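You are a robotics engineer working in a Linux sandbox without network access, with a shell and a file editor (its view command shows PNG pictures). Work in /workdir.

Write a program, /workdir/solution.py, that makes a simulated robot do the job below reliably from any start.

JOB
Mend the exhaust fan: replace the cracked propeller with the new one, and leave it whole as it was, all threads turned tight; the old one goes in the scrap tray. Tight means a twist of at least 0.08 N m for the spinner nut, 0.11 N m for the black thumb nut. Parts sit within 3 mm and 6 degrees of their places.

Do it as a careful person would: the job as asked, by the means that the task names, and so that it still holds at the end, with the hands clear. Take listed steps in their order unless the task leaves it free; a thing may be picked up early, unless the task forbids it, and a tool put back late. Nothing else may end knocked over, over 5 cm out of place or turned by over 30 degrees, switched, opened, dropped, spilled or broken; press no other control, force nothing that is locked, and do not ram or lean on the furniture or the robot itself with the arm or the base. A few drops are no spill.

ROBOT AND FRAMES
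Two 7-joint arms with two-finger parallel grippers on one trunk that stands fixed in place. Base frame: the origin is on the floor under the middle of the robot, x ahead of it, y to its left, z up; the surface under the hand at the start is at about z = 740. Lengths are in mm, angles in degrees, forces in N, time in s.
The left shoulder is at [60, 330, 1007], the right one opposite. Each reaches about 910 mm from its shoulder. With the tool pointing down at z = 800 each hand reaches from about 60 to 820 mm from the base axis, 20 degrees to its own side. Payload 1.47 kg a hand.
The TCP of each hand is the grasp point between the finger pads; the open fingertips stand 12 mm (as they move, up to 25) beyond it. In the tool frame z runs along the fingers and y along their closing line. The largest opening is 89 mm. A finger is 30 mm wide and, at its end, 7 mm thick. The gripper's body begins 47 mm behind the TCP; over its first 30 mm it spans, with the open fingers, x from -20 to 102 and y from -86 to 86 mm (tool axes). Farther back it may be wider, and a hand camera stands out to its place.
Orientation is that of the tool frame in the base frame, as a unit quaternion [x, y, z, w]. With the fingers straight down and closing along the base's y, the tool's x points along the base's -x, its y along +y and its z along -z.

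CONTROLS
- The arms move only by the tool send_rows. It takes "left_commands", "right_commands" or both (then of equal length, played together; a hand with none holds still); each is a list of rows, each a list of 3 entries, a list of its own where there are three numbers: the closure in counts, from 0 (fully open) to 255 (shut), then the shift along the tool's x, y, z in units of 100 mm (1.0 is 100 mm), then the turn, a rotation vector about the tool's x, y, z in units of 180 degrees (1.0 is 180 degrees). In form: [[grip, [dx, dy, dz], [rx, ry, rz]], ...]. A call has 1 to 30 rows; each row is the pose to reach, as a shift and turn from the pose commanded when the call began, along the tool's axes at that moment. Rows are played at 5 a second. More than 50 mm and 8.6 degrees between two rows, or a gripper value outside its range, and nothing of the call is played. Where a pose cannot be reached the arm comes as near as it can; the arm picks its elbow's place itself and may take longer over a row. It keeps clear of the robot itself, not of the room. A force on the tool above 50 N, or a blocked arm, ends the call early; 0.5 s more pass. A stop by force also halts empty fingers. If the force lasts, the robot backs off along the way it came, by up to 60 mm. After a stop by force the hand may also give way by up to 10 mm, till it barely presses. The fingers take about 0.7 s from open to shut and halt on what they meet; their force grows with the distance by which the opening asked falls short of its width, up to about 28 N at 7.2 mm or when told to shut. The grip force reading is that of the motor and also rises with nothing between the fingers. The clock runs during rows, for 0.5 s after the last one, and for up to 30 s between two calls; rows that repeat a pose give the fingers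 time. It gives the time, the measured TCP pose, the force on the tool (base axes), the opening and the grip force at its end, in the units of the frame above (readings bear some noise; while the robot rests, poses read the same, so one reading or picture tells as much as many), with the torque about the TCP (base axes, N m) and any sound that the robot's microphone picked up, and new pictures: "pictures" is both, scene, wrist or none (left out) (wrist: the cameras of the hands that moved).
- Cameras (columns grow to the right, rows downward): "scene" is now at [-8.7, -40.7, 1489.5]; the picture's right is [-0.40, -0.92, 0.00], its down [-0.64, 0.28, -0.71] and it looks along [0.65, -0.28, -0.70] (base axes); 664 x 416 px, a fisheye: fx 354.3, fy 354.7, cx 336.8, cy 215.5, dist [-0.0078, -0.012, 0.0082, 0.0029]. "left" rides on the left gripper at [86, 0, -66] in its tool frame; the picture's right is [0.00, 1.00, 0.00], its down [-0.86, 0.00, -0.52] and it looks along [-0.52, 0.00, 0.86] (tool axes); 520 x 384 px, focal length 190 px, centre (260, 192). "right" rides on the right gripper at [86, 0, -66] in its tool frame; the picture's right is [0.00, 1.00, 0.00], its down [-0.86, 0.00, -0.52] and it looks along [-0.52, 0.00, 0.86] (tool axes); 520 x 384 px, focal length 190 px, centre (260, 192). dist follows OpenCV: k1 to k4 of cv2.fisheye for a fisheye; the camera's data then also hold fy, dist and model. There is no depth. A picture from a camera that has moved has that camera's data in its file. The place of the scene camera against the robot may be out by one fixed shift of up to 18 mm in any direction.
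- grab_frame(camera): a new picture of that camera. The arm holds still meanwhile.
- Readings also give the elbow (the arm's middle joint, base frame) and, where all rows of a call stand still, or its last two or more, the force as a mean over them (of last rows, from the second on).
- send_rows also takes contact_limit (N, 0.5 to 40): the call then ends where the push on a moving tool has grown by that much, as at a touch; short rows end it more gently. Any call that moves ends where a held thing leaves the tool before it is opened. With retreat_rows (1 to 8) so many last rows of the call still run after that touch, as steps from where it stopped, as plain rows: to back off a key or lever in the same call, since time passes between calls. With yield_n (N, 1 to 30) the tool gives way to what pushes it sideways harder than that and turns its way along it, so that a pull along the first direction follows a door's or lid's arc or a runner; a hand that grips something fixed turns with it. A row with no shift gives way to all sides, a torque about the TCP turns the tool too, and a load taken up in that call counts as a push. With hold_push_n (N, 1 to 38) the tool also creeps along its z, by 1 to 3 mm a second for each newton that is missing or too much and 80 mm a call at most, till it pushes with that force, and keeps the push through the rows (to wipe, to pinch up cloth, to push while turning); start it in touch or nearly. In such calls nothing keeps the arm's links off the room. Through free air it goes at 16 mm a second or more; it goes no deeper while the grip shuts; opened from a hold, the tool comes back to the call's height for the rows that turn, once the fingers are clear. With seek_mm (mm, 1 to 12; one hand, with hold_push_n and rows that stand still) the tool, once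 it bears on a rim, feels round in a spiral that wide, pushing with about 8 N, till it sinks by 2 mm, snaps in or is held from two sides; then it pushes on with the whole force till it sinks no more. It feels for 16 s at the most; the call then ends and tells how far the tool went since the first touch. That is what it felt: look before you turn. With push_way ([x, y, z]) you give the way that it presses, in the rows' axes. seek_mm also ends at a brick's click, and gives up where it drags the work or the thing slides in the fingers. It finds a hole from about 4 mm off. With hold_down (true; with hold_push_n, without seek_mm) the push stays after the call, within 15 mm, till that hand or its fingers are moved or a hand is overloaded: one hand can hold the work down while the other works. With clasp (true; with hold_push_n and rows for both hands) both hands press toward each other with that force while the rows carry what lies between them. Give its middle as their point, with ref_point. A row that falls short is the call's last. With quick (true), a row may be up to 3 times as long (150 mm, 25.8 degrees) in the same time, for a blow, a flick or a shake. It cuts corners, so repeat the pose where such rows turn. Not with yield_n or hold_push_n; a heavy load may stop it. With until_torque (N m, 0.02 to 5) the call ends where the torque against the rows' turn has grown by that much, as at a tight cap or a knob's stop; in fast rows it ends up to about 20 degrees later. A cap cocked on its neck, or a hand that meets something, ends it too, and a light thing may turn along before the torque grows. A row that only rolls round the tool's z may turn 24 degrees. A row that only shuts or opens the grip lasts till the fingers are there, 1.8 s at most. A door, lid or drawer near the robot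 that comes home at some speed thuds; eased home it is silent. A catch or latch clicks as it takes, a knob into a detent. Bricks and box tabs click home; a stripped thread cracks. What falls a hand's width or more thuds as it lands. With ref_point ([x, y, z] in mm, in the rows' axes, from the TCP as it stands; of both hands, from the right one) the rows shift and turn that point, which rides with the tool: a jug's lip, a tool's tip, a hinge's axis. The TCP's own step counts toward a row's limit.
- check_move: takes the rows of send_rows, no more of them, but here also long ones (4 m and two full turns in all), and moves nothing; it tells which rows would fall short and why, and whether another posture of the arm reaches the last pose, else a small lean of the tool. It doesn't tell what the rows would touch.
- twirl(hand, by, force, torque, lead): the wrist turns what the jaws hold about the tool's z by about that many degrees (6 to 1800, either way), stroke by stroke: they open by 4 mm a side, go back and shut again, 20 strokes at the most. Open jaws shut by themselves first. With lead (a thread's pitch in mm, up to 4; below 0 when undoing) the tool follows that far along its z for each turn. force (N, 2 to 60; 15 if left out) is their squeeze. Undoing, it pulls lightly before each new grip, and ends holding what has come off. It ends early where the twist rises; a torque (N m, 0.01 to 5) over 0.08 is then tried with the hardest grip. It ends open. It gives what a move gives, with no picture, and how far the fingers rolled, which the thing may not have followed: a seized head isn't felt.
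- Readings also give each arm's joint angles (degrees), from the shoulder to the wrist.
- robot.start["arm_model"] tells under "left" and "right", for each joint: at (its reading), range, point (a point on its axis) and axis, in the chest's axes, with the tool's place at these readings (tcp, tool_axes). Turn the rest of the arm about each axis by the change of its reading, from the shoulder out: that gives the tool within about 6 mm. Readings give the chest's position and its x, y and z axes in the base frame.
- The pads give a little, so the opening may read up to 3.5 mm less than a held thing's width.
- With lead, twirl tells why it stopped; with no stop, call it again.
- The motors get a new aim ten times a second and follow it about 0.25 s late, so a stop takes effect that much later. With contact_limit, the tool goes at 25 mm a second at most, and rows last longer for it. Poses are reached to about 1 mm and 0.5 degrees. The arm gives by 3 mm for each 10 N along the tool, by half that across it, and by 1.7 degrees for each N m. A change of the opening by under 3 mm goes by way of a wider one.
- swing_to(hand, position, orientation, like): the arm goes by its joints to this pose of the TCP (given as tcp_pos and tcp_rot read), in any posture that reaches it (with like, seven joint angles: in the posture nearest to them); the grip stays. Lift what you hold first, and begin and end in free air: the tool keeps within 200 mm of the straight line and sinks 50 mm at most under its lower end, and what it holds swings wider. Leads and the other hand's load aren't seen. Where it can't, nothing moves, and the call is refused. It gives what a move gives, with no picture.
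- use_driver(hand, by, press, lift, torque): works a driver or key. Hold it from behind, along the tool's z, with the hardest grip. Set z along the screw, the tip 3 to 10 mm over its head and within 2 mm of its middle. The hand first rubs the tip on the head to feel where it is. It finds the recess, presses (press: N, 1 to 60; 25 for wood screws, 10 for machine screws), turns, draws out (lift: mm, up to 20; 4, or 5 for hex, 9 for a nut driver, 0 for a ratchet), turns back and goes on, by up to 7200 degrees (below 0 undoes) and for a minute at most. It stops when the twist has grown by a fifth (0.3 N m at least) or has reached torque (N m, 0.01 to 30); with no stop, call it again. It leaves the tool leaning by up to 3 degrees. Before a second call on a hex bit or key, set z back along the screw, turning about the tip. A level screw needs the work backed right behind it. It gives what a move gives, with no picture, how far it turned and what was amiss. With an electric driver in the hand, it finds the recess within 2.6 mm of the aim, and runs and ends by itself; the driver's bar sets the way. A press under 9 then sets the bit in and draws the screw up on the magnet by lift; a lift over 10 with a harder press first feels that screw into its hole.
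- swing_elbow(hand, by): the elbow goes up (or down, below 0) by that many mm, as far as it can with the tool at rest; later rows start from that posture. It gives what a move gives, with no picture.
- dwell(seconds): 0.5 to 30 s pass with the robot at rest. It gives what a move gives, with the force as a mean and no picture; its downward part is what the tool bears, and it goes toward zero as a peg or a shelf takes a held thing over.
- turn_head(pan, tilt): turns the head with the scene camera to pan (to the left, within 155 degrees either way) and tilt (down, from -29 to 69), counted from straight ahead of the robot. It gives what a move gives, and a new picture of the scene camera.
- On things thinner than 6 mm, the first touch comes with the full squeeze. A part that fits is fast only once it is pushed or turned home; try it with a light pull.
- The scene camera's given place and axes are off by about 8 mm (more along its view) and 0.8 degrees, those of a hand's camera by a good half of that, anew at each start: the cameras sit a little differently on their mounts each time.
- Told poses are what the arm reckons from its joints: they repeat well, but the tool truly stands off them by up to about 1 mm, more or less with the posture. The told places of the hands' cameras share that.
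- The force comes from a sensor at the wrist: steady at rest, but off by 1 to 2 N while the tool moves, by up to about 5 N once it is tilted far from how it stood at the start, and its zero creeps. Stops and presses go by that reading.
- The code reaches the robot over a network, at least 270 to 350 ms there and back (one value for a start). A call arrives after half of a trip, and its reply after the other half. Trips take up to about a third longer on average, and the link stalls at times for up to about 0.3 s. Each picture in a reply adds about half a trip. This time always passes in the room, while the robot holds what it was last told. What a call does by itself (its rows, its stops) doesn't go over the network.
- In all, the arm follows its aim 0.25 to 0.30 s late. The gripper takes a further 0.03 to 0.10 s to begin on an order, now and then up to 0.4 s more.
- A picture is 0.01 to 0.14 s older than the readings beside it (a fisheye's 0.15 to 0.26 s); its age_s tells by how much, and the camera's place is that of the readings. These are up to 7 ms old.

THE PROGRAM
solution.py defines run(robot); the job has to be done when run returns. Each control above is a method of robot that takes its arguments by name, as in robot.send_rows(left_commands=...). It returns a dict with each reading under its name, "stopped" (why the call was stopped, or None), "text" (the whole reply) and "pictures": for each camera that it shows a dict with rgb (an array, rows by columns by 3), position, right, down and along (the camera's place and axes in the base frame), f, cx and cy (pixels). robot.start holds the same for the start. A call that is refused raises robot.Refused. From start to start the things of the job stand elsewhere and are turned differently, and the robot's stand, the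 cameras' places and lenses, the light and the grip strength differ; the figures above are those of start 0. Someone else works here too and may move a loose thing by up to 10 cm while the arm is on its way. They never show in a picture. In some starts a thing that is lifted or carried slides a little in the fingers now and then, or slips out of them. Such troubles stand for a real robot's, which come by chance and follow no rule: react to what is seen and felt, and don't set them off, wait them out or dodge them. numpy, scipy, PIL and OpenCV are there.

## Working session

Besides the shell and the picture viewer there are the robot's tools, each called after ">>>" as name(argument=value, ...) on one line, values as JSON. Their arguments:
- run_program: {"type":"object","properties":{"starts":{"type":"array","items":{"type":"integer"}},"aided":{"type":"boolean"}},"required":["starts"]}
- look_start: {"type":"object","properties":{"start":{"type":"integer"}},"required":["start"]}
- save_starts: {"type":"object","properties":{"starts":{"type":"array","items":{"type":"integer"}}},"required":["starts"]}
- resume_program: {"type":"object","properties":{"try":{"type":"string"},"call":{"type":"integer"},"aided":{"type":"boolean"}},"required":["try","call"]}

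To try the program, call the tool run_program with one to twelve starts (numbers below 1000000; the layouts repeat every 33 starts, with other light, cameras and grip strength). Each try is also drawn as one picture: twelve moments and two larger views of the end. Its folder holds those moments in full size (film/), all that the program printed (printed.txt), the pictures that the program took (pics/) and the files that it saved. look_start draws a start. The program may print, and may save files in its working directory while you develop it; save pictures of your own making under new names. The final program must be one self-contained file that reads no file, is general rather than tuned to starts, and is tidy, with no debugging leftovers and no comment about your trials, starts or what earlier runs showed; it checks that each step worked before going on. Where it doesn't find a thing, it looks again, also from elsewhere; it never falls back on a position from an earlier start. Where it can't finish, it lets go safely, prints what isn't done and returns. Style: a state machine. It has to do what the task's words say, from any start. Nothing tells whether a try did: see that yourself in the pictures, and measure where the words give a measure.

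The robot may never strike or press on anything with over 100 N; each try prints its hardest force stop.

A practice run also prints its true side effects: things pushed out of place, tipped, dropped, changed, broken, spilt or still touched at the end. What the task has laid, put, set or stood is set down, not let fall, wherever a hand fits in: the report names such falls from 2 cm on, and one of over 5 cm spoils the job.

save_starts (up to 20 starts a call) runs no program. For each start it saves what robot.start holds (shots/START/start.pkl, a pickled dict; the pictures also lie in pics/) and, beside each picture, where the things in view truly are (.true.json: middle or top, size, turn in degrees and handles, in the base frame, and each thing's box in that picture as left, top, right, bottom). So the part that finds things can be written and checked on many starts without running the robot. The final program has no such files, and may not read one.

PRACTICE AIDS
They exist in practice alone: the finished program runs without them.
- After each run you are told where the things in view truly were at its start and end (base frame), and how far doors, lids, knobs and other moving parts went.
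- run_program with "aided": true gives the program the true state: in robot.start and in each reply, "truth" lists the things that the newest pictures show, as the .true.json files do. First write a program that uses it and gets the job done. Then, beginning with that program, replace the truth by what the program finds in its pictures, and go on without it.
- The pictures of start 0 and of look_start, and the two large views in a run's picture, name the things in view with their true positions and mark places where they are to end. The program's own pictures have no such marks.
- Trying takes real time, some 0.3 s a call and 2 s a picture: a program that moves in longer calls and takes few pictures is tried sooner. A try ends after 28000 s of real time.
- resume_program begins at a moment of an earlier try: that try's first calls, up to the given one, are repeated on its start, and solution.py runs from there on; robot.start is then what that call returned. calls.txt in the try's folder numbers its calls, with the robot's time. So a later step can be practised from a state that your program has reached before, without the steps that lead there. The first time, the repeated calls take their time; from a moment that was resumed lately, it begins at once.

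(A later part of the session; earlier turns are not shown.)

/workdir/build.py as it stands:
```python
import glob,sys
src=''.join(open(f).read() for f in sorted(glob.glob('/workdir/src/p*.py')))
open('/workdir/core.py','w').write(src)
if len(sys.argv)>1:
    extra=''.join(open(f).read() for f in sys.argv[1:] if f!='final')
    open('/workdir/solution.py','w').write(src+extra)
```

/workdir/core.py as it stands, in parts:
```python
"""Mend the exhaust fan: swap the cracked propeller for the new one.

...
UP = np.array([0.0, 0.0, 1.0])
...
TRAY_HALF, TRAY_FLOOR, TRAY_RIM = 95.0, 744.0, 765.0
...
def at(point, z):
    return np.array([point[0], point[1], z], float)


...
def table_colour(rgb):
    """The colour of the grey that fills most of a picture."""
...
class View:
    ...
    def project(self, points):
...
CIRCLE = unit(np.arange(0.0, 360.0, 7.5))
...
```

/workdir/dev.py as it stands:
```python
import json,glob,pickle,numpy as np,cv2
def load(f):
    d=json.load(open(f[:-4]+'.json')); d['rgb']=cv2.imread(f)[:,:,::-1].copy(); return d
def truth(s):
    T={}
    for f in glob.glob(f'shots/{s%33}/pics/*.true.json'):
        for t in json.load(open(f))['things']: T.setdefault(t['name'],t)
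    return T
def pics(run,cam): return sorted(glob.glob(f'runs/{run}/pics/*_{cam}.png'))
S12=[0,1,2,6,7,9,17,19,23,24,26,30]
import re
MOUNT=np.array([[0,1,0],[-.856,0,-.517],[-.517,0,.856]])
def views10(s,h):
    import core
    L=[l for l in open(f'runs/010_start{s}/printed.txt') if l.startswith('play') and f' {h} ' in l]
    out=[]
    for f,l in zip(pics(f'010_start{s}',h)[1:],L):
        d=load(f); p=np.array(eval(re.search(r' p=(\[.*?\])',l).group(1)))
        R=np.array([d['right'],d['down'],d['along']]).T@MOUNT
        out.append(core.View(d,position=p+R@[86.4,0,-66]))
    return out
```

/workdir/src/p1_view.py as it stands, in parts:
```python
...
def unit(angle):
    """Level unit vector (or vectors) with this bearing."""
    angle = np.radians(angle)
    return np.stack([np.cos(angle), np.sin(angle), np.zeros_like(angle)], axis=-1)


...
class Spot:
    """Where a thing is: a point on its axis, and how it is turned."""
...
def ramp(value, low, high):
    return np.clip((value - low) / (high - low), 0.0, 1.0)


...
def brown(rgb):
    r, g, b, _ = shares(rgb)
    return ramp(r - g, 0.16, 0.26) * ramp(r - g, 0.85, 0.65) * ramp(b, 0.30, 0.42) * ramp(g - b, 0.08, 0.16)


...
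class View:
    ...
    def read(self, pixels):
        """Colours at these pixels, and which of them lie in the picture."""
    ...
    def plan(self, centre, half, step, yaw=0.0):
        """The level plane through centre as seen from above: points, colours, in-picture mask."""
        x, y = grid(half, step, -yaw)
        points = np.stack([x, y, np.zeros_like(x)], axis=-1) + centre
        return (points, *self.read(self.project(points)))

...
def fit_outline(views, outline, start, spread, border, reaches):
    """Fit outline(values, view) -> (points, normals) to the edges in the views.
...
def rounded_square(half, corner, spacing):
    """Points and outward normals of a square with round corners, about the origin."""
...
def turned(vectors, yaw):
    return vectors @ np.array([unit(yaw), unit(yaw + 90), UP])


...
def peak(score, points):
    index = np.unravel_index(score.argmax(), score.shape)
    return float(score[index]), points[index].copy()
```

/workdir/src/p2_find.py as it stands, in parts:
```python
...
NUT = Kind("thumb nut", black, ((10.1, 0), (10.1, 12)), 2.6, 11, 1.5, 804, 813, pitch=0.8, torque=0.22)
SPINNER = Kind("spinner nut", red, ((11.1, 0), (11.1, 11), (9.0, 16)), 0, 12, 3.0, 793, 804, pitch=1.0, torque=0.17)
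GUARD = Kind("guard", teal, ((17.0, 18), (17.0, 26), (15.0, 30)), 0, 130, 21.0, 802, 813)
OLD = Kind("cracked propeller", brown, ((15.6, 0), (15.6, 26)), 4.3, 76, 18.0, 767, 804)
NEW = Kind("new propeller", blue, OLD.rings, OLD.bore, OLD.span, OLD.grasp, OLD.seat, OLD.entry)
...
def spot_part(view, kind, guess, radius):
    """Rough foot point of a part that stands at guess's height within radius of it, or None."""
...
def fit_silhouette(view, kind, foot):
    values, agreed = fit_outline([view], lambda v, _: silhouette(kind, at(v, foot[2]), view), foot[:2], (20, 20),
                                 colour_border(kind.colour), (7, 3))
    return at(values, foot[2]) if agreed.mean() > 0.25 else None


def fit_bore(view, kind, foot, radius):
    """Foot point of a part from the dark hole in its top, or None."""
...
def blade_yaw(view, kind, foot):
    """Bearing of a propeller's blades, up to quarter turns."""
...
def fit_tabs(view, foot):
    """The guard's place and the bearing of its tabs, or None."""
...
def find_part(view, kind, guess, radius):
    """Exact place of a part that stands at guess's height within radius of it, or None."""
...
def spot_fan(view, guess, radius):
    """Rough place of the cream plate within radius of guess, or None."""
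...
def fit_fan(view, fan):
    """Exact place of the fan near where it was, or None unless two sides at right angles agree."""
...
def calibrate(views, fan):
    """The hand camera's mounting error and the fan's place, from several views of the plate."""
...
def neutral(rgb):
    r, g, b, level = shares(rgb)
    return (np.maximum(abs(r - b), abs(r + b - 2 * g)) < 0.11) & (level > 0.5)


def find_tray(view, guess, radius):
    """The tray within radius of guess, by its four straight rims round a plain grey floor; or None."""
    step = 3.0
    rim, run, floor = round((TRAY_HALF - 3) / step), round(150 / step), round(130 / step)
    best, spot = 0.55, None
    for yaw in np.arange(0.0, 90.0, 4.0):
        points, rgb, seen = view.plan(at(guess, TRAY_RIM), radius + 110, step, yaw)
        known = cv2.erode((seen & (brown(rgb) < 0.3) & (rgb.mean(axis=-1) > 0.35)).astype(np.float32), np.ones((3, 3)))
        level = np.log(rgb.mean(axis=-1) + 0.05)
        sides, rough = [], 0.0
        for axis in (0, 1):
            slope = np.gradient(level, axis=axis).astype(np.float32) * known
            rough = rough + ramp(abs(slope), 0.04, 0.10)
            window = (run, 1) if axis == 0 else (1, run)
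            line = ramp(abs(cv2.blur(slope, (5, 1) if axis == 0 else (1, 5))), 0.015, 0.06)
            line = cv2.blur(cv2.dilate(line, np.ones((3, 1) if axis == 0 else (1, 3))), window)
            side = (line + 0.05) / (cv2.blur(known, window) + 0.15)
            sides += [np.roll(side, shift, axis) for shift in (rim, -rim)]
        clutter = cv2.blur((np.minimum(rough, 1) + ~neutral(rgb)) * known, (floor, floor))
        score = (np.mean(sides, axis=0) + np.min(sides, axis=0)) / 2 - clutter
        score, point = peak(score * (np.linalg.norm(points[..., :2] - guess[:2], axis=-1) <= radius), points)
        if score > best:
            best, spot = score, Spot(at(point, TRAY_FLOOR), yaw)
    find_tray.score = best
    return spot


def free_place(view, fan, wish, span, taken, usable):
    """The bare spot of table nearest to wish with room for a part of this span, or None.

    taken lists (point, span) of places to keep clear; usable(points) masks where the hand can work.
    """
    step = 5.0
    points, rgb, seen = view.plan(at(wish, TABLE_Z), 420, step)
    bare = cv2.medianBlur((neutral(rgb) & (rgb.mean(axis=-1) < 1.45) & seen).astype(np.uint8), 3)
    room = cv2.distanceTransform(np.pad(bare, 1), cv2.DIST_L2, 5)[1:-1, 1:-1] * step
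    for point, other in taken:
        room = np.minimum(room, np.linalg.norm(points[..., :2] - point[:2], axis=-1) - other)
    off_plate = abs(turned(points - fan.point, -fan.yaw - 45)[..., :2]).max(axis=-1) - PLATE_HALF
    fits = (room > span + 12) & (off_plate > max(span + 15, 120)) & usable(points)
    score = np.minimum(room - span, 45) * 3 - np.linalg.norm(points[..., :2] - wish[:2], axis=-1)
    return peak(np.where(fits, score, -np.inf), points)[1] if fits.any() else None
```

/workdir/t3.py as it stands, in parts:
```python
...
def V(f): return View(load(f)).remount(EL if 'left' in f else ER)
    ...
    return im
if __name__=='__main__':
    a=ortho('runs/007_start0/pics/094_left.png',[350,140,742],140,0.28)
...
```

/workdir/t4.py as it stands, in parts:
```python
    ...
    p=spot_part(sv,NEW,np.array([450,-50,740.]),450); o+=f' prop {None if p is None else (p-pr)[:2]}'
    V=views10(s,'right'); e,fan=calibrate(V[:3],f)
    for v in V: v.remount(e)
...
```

View /workdir/v/a.png

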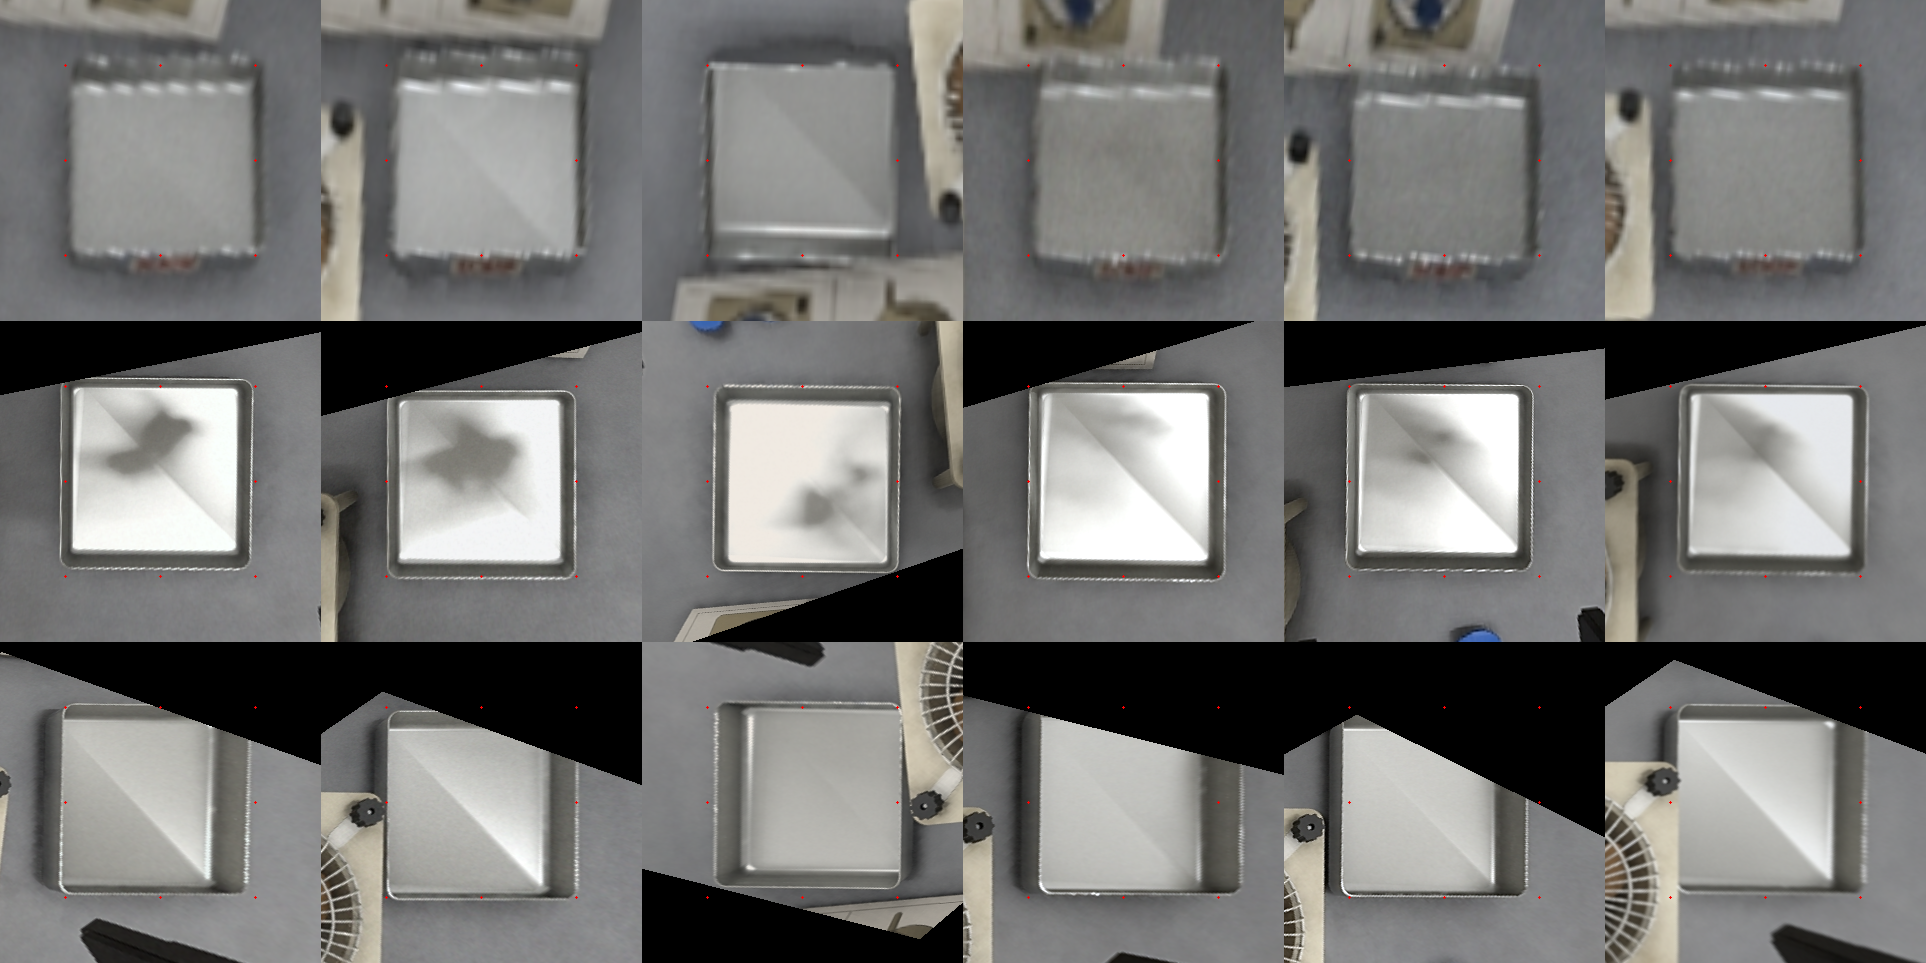

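```bash
cd /workdir && python3 - <<'EOF'
p='src/p2_find.py'; s=open(p).read()
a=s.index('def find_tray'); b=s.index('def free_place')
s=s[:a]+'''FLOOR_POINTS, FLOOR_NORMALS = rounded_square(TRAY_HALF - 7, 16.0, 8.0)


def floor_outline(values, view):
    """The edge of the tray's floor, or its rim where that hides the floor."""
    normals = turned(FLOOR_NORMALS, values[2])
    floor = turned(FLOOR_POINTS, values[2]) + at(values, TRAY_FLOOR)
    rim = floor + 5 * normals + UP * (TRAY_RIM - TRAY_FLOOR)
    extents = [((edge - view.position) * normals).sum(axis=1) / (view.position[2] - edge[:, 2]) for edge in (floor, rim)]
    return np.where((extents[0] < extents[1])[:, None], floor, rim), normals


def floor_border(inner, outer):
    level = outer.mean(axis=-1)
    return neutral(inner) * ramp(inner.mean(axis=-1) - level, 0.05, 0.25) * (level > 0.35) * (brown(outer) < 0.3)


def spot_tray(view, guess, radius):
    """Rough place of the tray, a light grey square between darker walls, within radius of guess; or None."""
    step, run = 3.0, 45
    shrink = (view.position[2] - TRAY_RIM) / (view.position[2] - TRAY_FLOOR)
    best, spot = 0.45, None
    for yaw in np.arange(0.0, 90.0, 4.0):
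        points, rgb, seen = view.plan(at(guess, TRAY_RIM), radius + 110, step, yaw)
        known = (seen & (brown(rgb) < 0.3) & (rgb.mean(axis=-1) > 0.35)).astype(np.float32)
        level = np.log(rgb.mean(axis=-1) + 0.05)
        sides = []
        for axis, sign in ((0, 1), (1, 1), (0, -1), (1, -1)):
            away = sign * unit(yaw + 90 * axis) @ (guess - view.position)
            offset = min(TRAY_HALF - 2, (TRAY_HALF - 7) * shrink - away * (1 - shrink))
            both = np.roll(known, sign, axis) * np.roll(known, -sign, axis)
            drop = ramp(np.roll(level, sign, axis) - np.roll(level, -sign, axis), 0.06, 0.20) * both
            drop = cv2.dilate(drop.astype(np.float32), np.ones((3, 1) if axis == 0 else (1, 3)))
            window = (run, 1) if axis == 0 else (1, run)
            side = (cv2.blur(drop, window) + 0.04) / (cv2.blur(both, window) + 0.12)
            sides.append(np.roll(np.minimum(side, 1), -sign * round(offset / step), axis))
        stained = cv2.blur(known * ~neutral(rgb), (run, run))
        score = (np.mean(sides, axis=0) + np.min(sides, axis=0)) / 2 - 2 * stained
        score, point = peak(score * (np.linalg.norm(points[..., :2] - guess[:2], axis=-1) <= radius), points)
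        if score > best:
            best, spot = score, Spot(at(point, TRAY_FLOOR), yaw)
    spot_tray.score = best
    return spot


def find_tray(view, guess, radius):
    """Exact place of the tray within radius of guess, or None."""
    rough = spot_tray(view, guess, radius)
    if rough is None:
        return None
    values, agreed = fit_outline([view], floor_outline, [*rough.point[:2], rough.yaw], (15, 15, 5), floor_border, (10, 5))
    return Spot(at(values, TRAY_FLOOR), values[2]) if agreed.mean() > 0.25 else rough


'''+s[b:]
open(p,'w').write(s)
p='t4.py'; s=open(p).read()
s=s.replace('find_tray.score','spot_tray.score').replace("calibrate(V[:3],f)","calibrate(V[:3],spot_fan(V[0],f.point,140))")
open(p,'w').write(s)
EOF
python3 build.py; python3 t4.py
```

```text
 0 scene tray 0.88 (([-1.1, -3.4]), 0) t=0.6 prop [ -5. -12.] | hand tray 0.93 (([0.5, 0.4]), 0) | (([0.5, 0.2]), 4.1) | (([0.5, 0.2]), 5.1) [0.0, 1.0, 0.0, 0.3]
 1 scene tray 0.65 (([-2.5, -5.9]), -1) t=0.6 prop [-13.  -6.] | hand tray 0.93 (([-0.7,  0.8]), 0) | (([ 0.2, -0.8]), 6.1) | (([-0.2, -0.8]), 6.8) [0.0, 1.0, 0.0, 0.5]
 2 scene tray 0.70 (([-2.6, -5.7]), -1) t=0.6 prop [-10.  -6.] | hand tray 0.93 (([0.6, 1.1]), -1) | (([0.2, 0.5]), 4.7) | (([0.5, 0. ]), 4.8) [0.0, 1.0, 0.0, 0.4]
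 6 scene tray 0.47 (([ -6.8, -10.1]), -1) t=0.6 prop [-14.  -9.] | hand tray 0.93 (([-0.4,  0.1]), 0) | (([ 0. , -0.2]), 5.5) | (([ 0.5, -0.2]), 5.6) [0.0, 1.0, 0.0, 0.8]
 7 scene tray 0.93 (([-7.4, -1.7]), -1) t=0.6 prop [-6.  2.] | hand tray 0.93 (([-0. ,  0.9]), 1) | (([ 0.2, -0.2]), 6.0) | (([-0.2,  0. ]), 6.4) [0.0, 1.0, 0.0, 0.4]
 9 scene tray 0.93 (([-6.5, -1.7]), 0) t=0.6 prop [-10.   1.] | hand tray 0.93 (([-0.5,  1.2]), 0) | (([-1.2,  0.5]), 4.6) | (([-0.8,  0.2]), 5.4) [0.0, 1.0, 0.0, 0.3]
17 scene tray 0.88 (([-5.8, -3.2]), 0) t=0.6 prop [-13.  -6.] | hand tray 0.93 (([0.3, 1.5]), 0) | (([-0.2,  0.5]), 4.7) | (([-0.2,  0.2]), 5.0) [0.0, 1.0, 0.0, 0.2]
19 scene tray 0.64 (([-1.9, -5.7]), -1) t=0.6 prop [-12. -11.] | hand tray 0.93 (([0.2, 0.8]), 0) | (([-0.8, -0.8]), 6.2) | (([-1. , -0.2]), 6.8) [0.0, 1.0, 0.0, 0.5]
23 scene tray 0.89 (([-1.3, -3.9]), 0) t=0.6 prop [-6. -3.] | hand tray 0.93 (([0.6, 3. ]), 0) | (([1.5, 1.8]), 5.9) | (([-0.2,  0.2]), 6.2) [0.0, 1.0, 0.0, 0.5]
24 scene tray 0.45 None t=0.6 prop [ -9. -11.] | hand tray 0.93 (([ 0. , -0.3]), 0) | (([-1.,  0.]), 6.2) | (([-0.5, -1.2]), 6.3) [0.0, 1.0, 0.0, 0.4]
26 scene tray 0.93 (([-3.8,  1.1]), 0) t=0.6 prop [-6. -8.] | hand tray 0.93 (([ 0.8, -0.6]), -1) | (([0.2, 0. ]), 4.9) | (([ 0. , -0.5]), 5.5) [0.0, 1.0, 0.0, 0.2]
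30 scene tray 0.67 (([7.3, 5. ]), 0) t=0.6 prop [-8. -5.] | hand tray 0.93 (([-1.3,  2.2]), 0) | (([-1.2,  0. ]), 5.3) | (([-1.5,  0.5]), 6.0) [0.0, 1.0, 0.0, 0.5]
```

```bash
cd /workdir && cat > t6.py <<'EOF'
import time,sys,pickle
from dev import *
import core
src=open('core.py').read()
for name,expr in (('meanmin',None),('w.25','0.75*np.mean(sides,axis=0)+0.25*np.min(sides,axis=0)-2*stained'),('mean','np.mean(sides,axis=0)-2*stained')):
    s2=src if expr is None else src.replace('(np.mean(sides, axis=0) + np.min(sides, axis=0)) / 2 - 2 * stained',expr)
    s2=s2.replace('best, spot = 0.45, None','best, spot = 0.0, None').replace("        score, point = peak(score * (np.linalg.norm(points[..., :2] - guess[:2], axis=-1) <= radius), points)\n        if score > best:\n            best, spot = score, Spot(at(point, TRAY","        score, point = peak(score * MASK(points) * (np.linalg.norm(points[..., :2] - guess[:2], axis=-1) <= radius), points)\n        if score > best:\n            best, spot = score, Spot(at(point, TRAY")
    G={'__name__':'core'}; exec(s2,G); o=[]
    for s in S12:
        T=truth(s); c=np.array(T['exhaust fan']['centre']); tr=np.array(T['scrap']['top'])
        sv=G['View'](load(pics(f'010_start{s}','scene')[1]))
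        f=G['spot_fan'](sv,np.array([550,0,0.]),400); sv.position=sv.position+G['at'](c-f.point,0)
        r=[]
        for m in (lambda P:np.linalg.norm(P[...,:2]-tr[:2],axis=-1)<30,lambda P:np.linalg.norm(P[...,:2]-tr[:2],axis=-1)>60):
            G['MASK']=m; G['spot_tray'](sv,np.array([600,-50,0.]),450); r.append(round(G['spot_tray'].score,2))
        o.append(r)
    print(name,o)
EOF
python3 t6.py
```

```text
meanmin [[0.88, 0.27], [0.65, 0.29], [0.7, 0.38], [0.47, 0.27], [0.93, 0.27], [0.93, 0.4], [0.88, 0.35], [0.64, 0.33], [0.89, 0.36], [0.44, 0.27], [0.93, 0.38], [0.67, 0.36]]
w.25 [[0.89, 0.38], [0.7, 0.37], [0.76, 0.42], [0.53, 0.39], [0.93, 0.38], [0.93, 0.43], [0.9, 0.36], [0.69, 0.36], [0.9, 0.39], [0.48, 0.38], [0.93, 0.44], [0.69, 0.4]]
mean [[0.9, 0.5], [0.76, 0.48], [0.82, 0.47], [0.69, 0.51], [0.93, 0.5], [0.93, 0.47], [0.91, 0.47], [0.76, 0.47], [0.91, 0.45], [0.63, 0.5], [0.93, 0.49], [0.72, 0.45]]
```

```bash
cd /workdir && python3 - <<'EOF'
p='src/p2_find.py'; s=open(p).read()
s=s.replace('def spot_tray(view, guess, radius):','def spot_tray(view, guess, radius, least):').replace('best, spot = 0.45, None','best, spot = least, None').replace('    spot_tray.score = best\n','').replace('rough = spot_tray(view, guess, radius)','rough = spot_tray(view, guess, radius, 0.55)')
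open(p,'w').write(s)
EOF
python3 build.py; grep -n "^     " runs/007_start0/printed.txt runs/008_start0/printed.txt | cut -c1-100 | head -30; cat > t7.py <<'EOF'
from t3 import *
import time
def sh(a):
    if a is None: return None
    if isinstance(a,Spot): return np.round(a.point,2).tolist(),round(a.yaw,2)
    return np.round(a,2).tolist()
R7='runs/007_start0/pics/%03d_left.png'; R8='runs/008_start0/pics/%03d_left.png'; R9='runs/009_start0/pics/%03d_left.png'
for f,k,g,r in ((R7%39,NUT,[430,240,740],12),(R7%78,NUT,[430,240,740],12),(R7%80,NUT,[430,240,740],20),(R7%80,NUT,[430,240,740],130),(R8%145,NUT,[430,240,740],20),(R8%145,SPINNER,[440,330,740],130),(R7%94,GUARD,[350,140,740],130),(R7%96,SPINNER,[600,140,793],30),(R7%97,SPINNER,[600,140,793],30),('runs/008_start0/pics/181_right.png',NEW,[400,-150,740],130)):
    t=time.time(); v=V(f); print(f[-12:],k.name,sh(spot_part(v,k,np.array(g,float),r)),sh(find_part(v,k,np.array(g,float),r)),round(time.time()-t,2))
print('old yaw',[round(blade_yaw(V(f),OLD,np.array([600,140,767.])),1) for f in (R7%96,R7%97,R8%147)])
def tip(v):
    R=v.told_axes.T@MOUNT; return v.told_position-R@[86.4,0,-66-25],R
for f,k in ((R7%31,NUT),(R7%71,NUT),(R9%329,NUT),(R9%351,NUT),(R8%137,SPINNER),(R9%215,SPINNER),(R9%192,NEW),(R8%159,OLD),(R8%163,OLD),(R7%85,GUARD),(R7%89,GUARD),(R9%276,GUARD),(R9%291,GUARD),(R9%318,GUARD)):
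    v=V(f); p,R=tip(v); foot=p-UP*k.grasp
    a=fit_silhouette(v,k,foot) if k in (SPINNER,GUARD,NUT) else None; b=fit_bore(v,k,foot,8) if k.bore else None
    c=fit_tabs(v,foot) if k is GUARD else None
    rel=lambda x:None if x is None else np.round(R.T@(x-foot),2)[:2]
    print(f[-12:],k.name,np.round(p,1),'sil',rel(a),'bore',rel(b),'tabs',None if c is None else (rel(c.point),round(c.yaw,2)),'fan',sh(fit_fan(v,Spot(np.array([600,140,802.]),135))))
EOF
python3 t7.py
```

```text
runs/007_start0/printed.txt:23:     black thumb nut [513.0, 226.0, 864.0] 38.0 0
runs/007_start0/printed.txt:24:     black thumb nut [686.0, 54.0, 810.0] -90.0 0
runs/007_start0/printed.txt:54:     black thumb nut [429.0, 290.0, 746.0] 113.0 0
runs/007_start0/printed.txt:55:     black thumb nut [685.0, 54.0, 864.0] 37.0 0
runs/007_start0/printed.txt:71:     small wire guard [349.0, 140.0, 859.0] -90.0 0
runs/007_start0/printed.txt:76:     small wire guard [350.0, 140.0, 755.0] -90.0 0
runs/007_start0/printed.txt:83:     spinner nut [600.0, 140.0, 801.0] -90.0 0
runs/007_start0/printed.txt:84:     cracked propeller [600.0, 140.0, 780.0] -90.0 0
runs/007_start0/printed.txt:92:     spinner nut [600.0, 140.0, 801.0] -57.0 0
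runs/007_start0/printed.txt:93:     cracked propeller [600.0, 140.0, 780.0] -90.0 0
runs/008_start0/printed.txt:23:     spinner nut [600.0, 140.0, 823.0] 62.0 0
runs/008_start0/printed.txt:25:     spinner nut [600.0, 140.0, 848.0] 62.0 0
runs/008_start0/printed.txt:49:     cracked propeller [500.0, -60.0, 870.0] -115.0 0
039_left.png thumb nut None None 0.01
078_left.png thumb nut [431.5, 241.5, 740.0] ([429.24, 239.62, 740.0], 0.0) 0.02
080_left.png thumb nut [430.0, 238.5, 740.0] ([430.02, 237.96, 740.0], 0.0) 0.02
080_left.png thumb nut [428.5, 288.0, 740.0] ([428.36, 288.48, 740.0], 0.0) 0.02
145_left.png thumb nut [428.5, 241.5, 740.0] ([431.39, 239.88, 740.0], 0.0) 0.02
145_left.png spinner nut [437.0, 328.5, 740.0] ([438.39, 329.38, 740.0], 0.0) 0.03
094_left.png guard [351.5, 140.0, 740.0] ([350.0, 139.81, 740.0], np.float64(135.91)) 0.03
096_left.png spinner nut [600.0, 140.0, 793.0] ([600.07, 139.62, 793.0], 0.0) 0.02
097_left.png spinner nut [601.5, 140.0, 793.0] ([599.22, 139.34, 793.0], 0.0) 0.02
81_right.png new propeller [418.0, -165.0, 740.0] ([420.25, -166.25, 740.0], 24.57) 0.03
old yaw [6.1, 2.7, 4.1]
031_left.png thumb nut [514.1 224.8 859.2] sil [-0.3  0.6] bore [-0.44  0.61] tabs None fan ([601.91, 140.59, 802.0], np.float64(136.05))
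071_left.png thumb nut [685.9  53.6 859.3] sil [-0.51  0.62] bore [-0.09  0.55] tabs None fan ([599.1, 137.85, 802.0], np.float64(135.83))
329_left.png thumb nut [514.7 226.  834.1] sil [0.12 0.2 ] bore [0.06 0.56] tabs None fan ([601.83, 141.99, 802.0], np.float64(135.79))
351_left.png thumb nut [513.9 226.6 809.9] sil None bore [0.11 0.7 ] tabs None fan ([601.49, 141.42, 802.0], np.float64(135.8))
137_left.png spinner nut [600.4 138.6 840.7] sil [-1.83  0.72] bore None tabs None fan ([600.59, 139.08, 802.0], np.float64(135.89))
215_left.png spinner nut [585.5 223.1 801.1] sil None bore None tabs None fan ([601.05, 140.08, 802.0], np.float64(135.72))
192_left.png new propeller [582.8 222.6 833.9] sil None bore None tabs None fan ([601.13, 140.1, 802.0], np.float64(135.73))
159_left.png cracked propeller [600.2 139.  834.8] sil None bore [-0.71  0.71] tabs None fan ([599.72, 139.4, 802.0], np.float64(135.88))
163_left.png cracked propeller [500.5 -60.6 874. ] sil None bore [-0.9  1. ] tabs None fan ([597.13, 138.89, 802.0], np.float64(135.82))
085_left.png guard [600.1 139.2 842.5] sil [0.13 0.53] bore None tabs (array([-0.33,  0.54]), np.float64(135.92)) fan ([600.08, 139.74, 802.0], np.float64(135.9))
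089_left.png guard [349.9 138.7 864.6] sil [0.37 0.62] bore None tabs (array([-0.09,  0.6 ]), np.float64(135.8)) fan ([600.47, 143.73, 802.0], np.float64(136.09))
276_left.png guard [599.6 139.8 795.7] sil None bore None tabs None fan ([598.57, 139.95, 802.0], np.float64(135.83))
291_left.png guard [599.4 138.7 843.1] sil [0.09 0.33] bore None tabs (array([-0.64, -0.4 ]), np.float64(135.87)) fan ([599.48, 140.72, 802.0], np.float64(135.79))
318_left.png guard [599.4 139.7 823.6] sil [0.01 0.38] bore None tabs (array([-0.79, -0.4 ]), np.float64(135.73)) fan ([599.25, 140.97, 802.0], np.float64(135.8))
```

```bash
cd /workdir && python3 - <<'EOF'
from dev import *
from core import *
import pickle
np.set_printoptions(suppress=True,linewidth=200,precision=0)
for run in ('007_start0','008_start0'):
    print([int(table_colour(load(f)['rgb']).mean()) for f in pics(run,'left')])
for s in S12:
    T=truth(s); c=np.array(T['exhaust fan']['centre'])*[1,1,0]
    o=''
    for h in ('left','right'):
        o+=f' {h[0]} '+str([int(table_colour(load(f)['rgb']).mean()) for f in pics(f'010_start{s}',h)])
        o+=str([int(np.median(v.read(v.project(c+[84,84,802]+CIRCLE*5))[0].mean(-1))*v.grey.mean()) for v in views10(s,h)[:3]])
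    print(s,o)
from collections import Counter
print(Counter(tuple(truth(s)['exhaust fan']['centre'][:2]) for s in range(33)))
st=pickle.load(open('shots/5/start.pkl','rb')); print(st['left_tcp_rot'],st['left_tcp_pos'],st['right_tcp_pos']); 
print(open('runs/010_start0/calls.txt').read()[:600])
EOF
grep -n "twirl\|quick\|def " ex5.py ex4.py | head -20; grep -h "seek\|went" runs/009_start0/printed.txt | cut -c1-420 | head -5;  grep -h "torque" runs/009_start0/printed.txt | cut -c1-330 | head -8
```

```text
[120, 136, 121, 122, 120, 123, 120, 121, 125, 134, 118, 121, 113, 111]
[118, 113, 124, 126, 122, 129, 120, 136, 124, 133, 129, 116, 121, 103, 119, 105]
0  l [120, 124, 128, 119, 129][144, 165, 125] r [132, 116, 127, 119, 119, 136, 128][164, 147, 181]
1  l [113, 107, 105, 126, 125][134, 129, 144] r [129, 119, 117, 116, 124, 129, 128][162, 157, 171]
2  l [122, 122, 125, 138, 128][143, 172, 166] r [147, 126, 128, 122, 131, 135, 138][171, 182, 179]
6  l [113, 108, 110, 110, 118][131, 139, 99] r [89, 77, 73, 77, 77, 84, 90][95, 78, 115]
7  l [130, 126, 134, 142, 135][157, 174, 158] r [131, 129, 119, 118, 128, 133, 129][183, 159, 170]
9  l [93, 105, 110, 102, 100][98, 148, 112] r [115, 112, 106, 102, 104, 103, 115][119, 139, 135]
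17  l [129, 130, 134, 144, 135][155, 187, 174] r [145, 123, 122, 128, 128, 143, 133][153, 169, 178]
19  l [125, 122, 126, 129, 127][145, 163, 164] r [111, 117, 109, 112, 109, 125, 120][160, 146, 160]
23  l [119, 125, 132, 135, 121][162, 161, 173] r [110, 109, 97, 100, 96, 114, 114][134, 130, 136]
24  l [121, 133, 133, 135, 140][143, 174, 154] r [136, 119, 122, 126, 121, 105, 117][159, 148, 185]
26  l [137, 140, 127, 131, 127][150, 170, 143] r [129, 121, 121, 115, 130, 130, 125][143, 147, 170]
30  l [128, 122, 125, 131, 128][136, 163, 155] r [137, 127, 134, 122, 126, 139, 152][163, 190, 173]
Counter({(650.0, 90.0): 12, (600.0, 40.0): 4, (600.0, -10.0): 4, (600.0, 140.0): 3, (600.0, 90.0): 3, (650.0, -10.0): 3, (600.0, -60.0): 2, (650.0, 40.0): 1, (650.0, -60.0): 1})
[0.0, 1.0, 0.0, 0.0] [431.9, 166.0, 1024.8] [419.9, -194.1, 1018.9]
1 2.1 s swing_to
2 4.4 s swing_to
3 5.9 s turn_head
4 9.3 s send_rows
5 13.0 s send_rows
6 17.4 s send_rows
7 21.3 s send_rows
8 24.2 s send_rows
9 27.7 s send_rows
10 31.4 s send_rows
11 35.0 s send_rows
12 38.4 s send_rows
13 41.7 s send_rows
14 43.4 s send_rows
15 46.0 s send_rows

ex5.py:1:def undo(b,h,H,P,ylo,yhi,wopen,pitch):
ex5.py:17:def run(robot):
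ex4.py:1:def undo(b,h,H,P,ylo,yhi,wopen,quick,name):
ex4.py:13:        seq=[(go,*H.pose(P,yhi))]+arc(H,P,yhi,ylo,go,step*(3 if quick else 1))
ex4.py:14:        play(b,h,seq,'back',**({'quick':True} if quick else {}))
ex4.py:17:def run(robot):
ex4.py:35:            b.twirl(h,by=-90,lead=-0.8); b.look(h,'thumb','exhaust')
ex4.py:36:            r=b.twirl(h,by=360,lead=0.8,torque=0.15); b.look(h,'thumb','exhaust')
ex4.py:37:            r=b.twirl(h,by=360,lead=0.8,torque=0.2); b.look(h,'thumb','exhaust')
ex4.py:38:            r=b.twirl(h,by=360,lead=0.8,torque=0.3); b.look(h,'thumb','exhaust')
ex4.py:39:            r=b.twirl(h,by=360,lead=0.8,torque=0.5); b.look(h,'thumb','exhaust')
move err=[-17.5, 84.0, -24.8] a=8.72 left t=439.9 p=[585.5, 224.0, 826.2] yaw=28.7 F=[-0.3, -0.7, 6.9] T=[-0.03, 0.03, 0.02] w=0.0 g=21.8 J7=-97.2 ['the left tool went since the first touch: [-0.3, 0.3, 0.0]']
move err=[-3.5, 0.4, -12.9] a=0.78 left t=629.8 p=[599.5, 140.4, 849.1] yaw=20.3 F=[-0.5, -0.4, 1.1] T=[0.12, 0.06, 0.05] w=34.0 g=28.2 J7=-101.8 ['the left tool went since the first touch: [-3.0, 0.7, -11.1]', 'stopped in row 3 (left hand): it sank and bears again, or is held from two sides; the commanded pose is now the measured one']
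move err=[-2.7, 1.8, -7.8] a=0.47 left t=686.1 p=[513.8, 227.8, 835.2] yaw=-54.0 F=[0.2, -0.6, 0.5] T=[-0.05, -0.09, 0.01] w=20.4 g=28.4 J7=163.5 ['the left tool went since the first touch: [-3.1, 1.9, -4.3]', 'stopped in row 3 (left hand): it sank and bears again, or is held from two sides; the commanded pose is now the measured one']
stroke err=[-0.2, 1.1, 0.5] left t=547.3 p=[599.8, 141.1, 821.1] yaw=141.1 F=[-0.3, -1.1, 0.1] T=[-0.14, -0.07, -0.07] w=22.1 g=27.6 J7=17.3 ['stopped in row 10 (left hand): the torque grew by the amount asked; the commanded pose is now the measured one']
move err=[-0.6, 0.6, -0.0] a=38.97 left t=555.4 p=[599.4, 140.6, 821.4] yaw=109.0 F=[-0.1, 0.3, 0.1] T=[0.01, -0.06, -0.07] w=22.9 g=28.3 J7=-13.8 ['stopped in row 7 (left hand): the torque grew by the amount asked; the commanded pose is now the measured one']
move err=[-0.6, 0.7, -0.5] a=44.50 left t=562.4 p=[599.4, 140.7, 820.9] yaw=114.5 F=[-0.2, 0.3, 0.2] T=[-0.01, -0.08, -0.04] w=22.9 g=28.2 J7=-8.5 ['stopped in row 4 (left hand): the torque grew by the amount asked; the commanded pose is now the measured one']
move err=[-0.5, 0.6, -0.5] a=49.49 left t=568.2 p=[599.5, 140.6, 820.9] yaw=119.5 F=[-0.1, 0.2, 0.3] T=[0.0, -0.07, -0.08] w=22.5 g=27.7 J7=-3.7 ['stopped in row 2 (left hand): the torque grew by the amount asked; the commanded pose is now the measured one']
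stroke err=[-1.1, 1.6, 0.1] left t=746.2 p=[512.7, 229.4, 829.7] yaw=136.3 F=[0.3, -0.7, -0.2] T=[0.01, 0.0, -0.06] w=19.9 g=27.9 J7=12.4 ['stopped in row 10 (left hand): the torque grew by the amount asked; the commanded pose is now the measured one']
```

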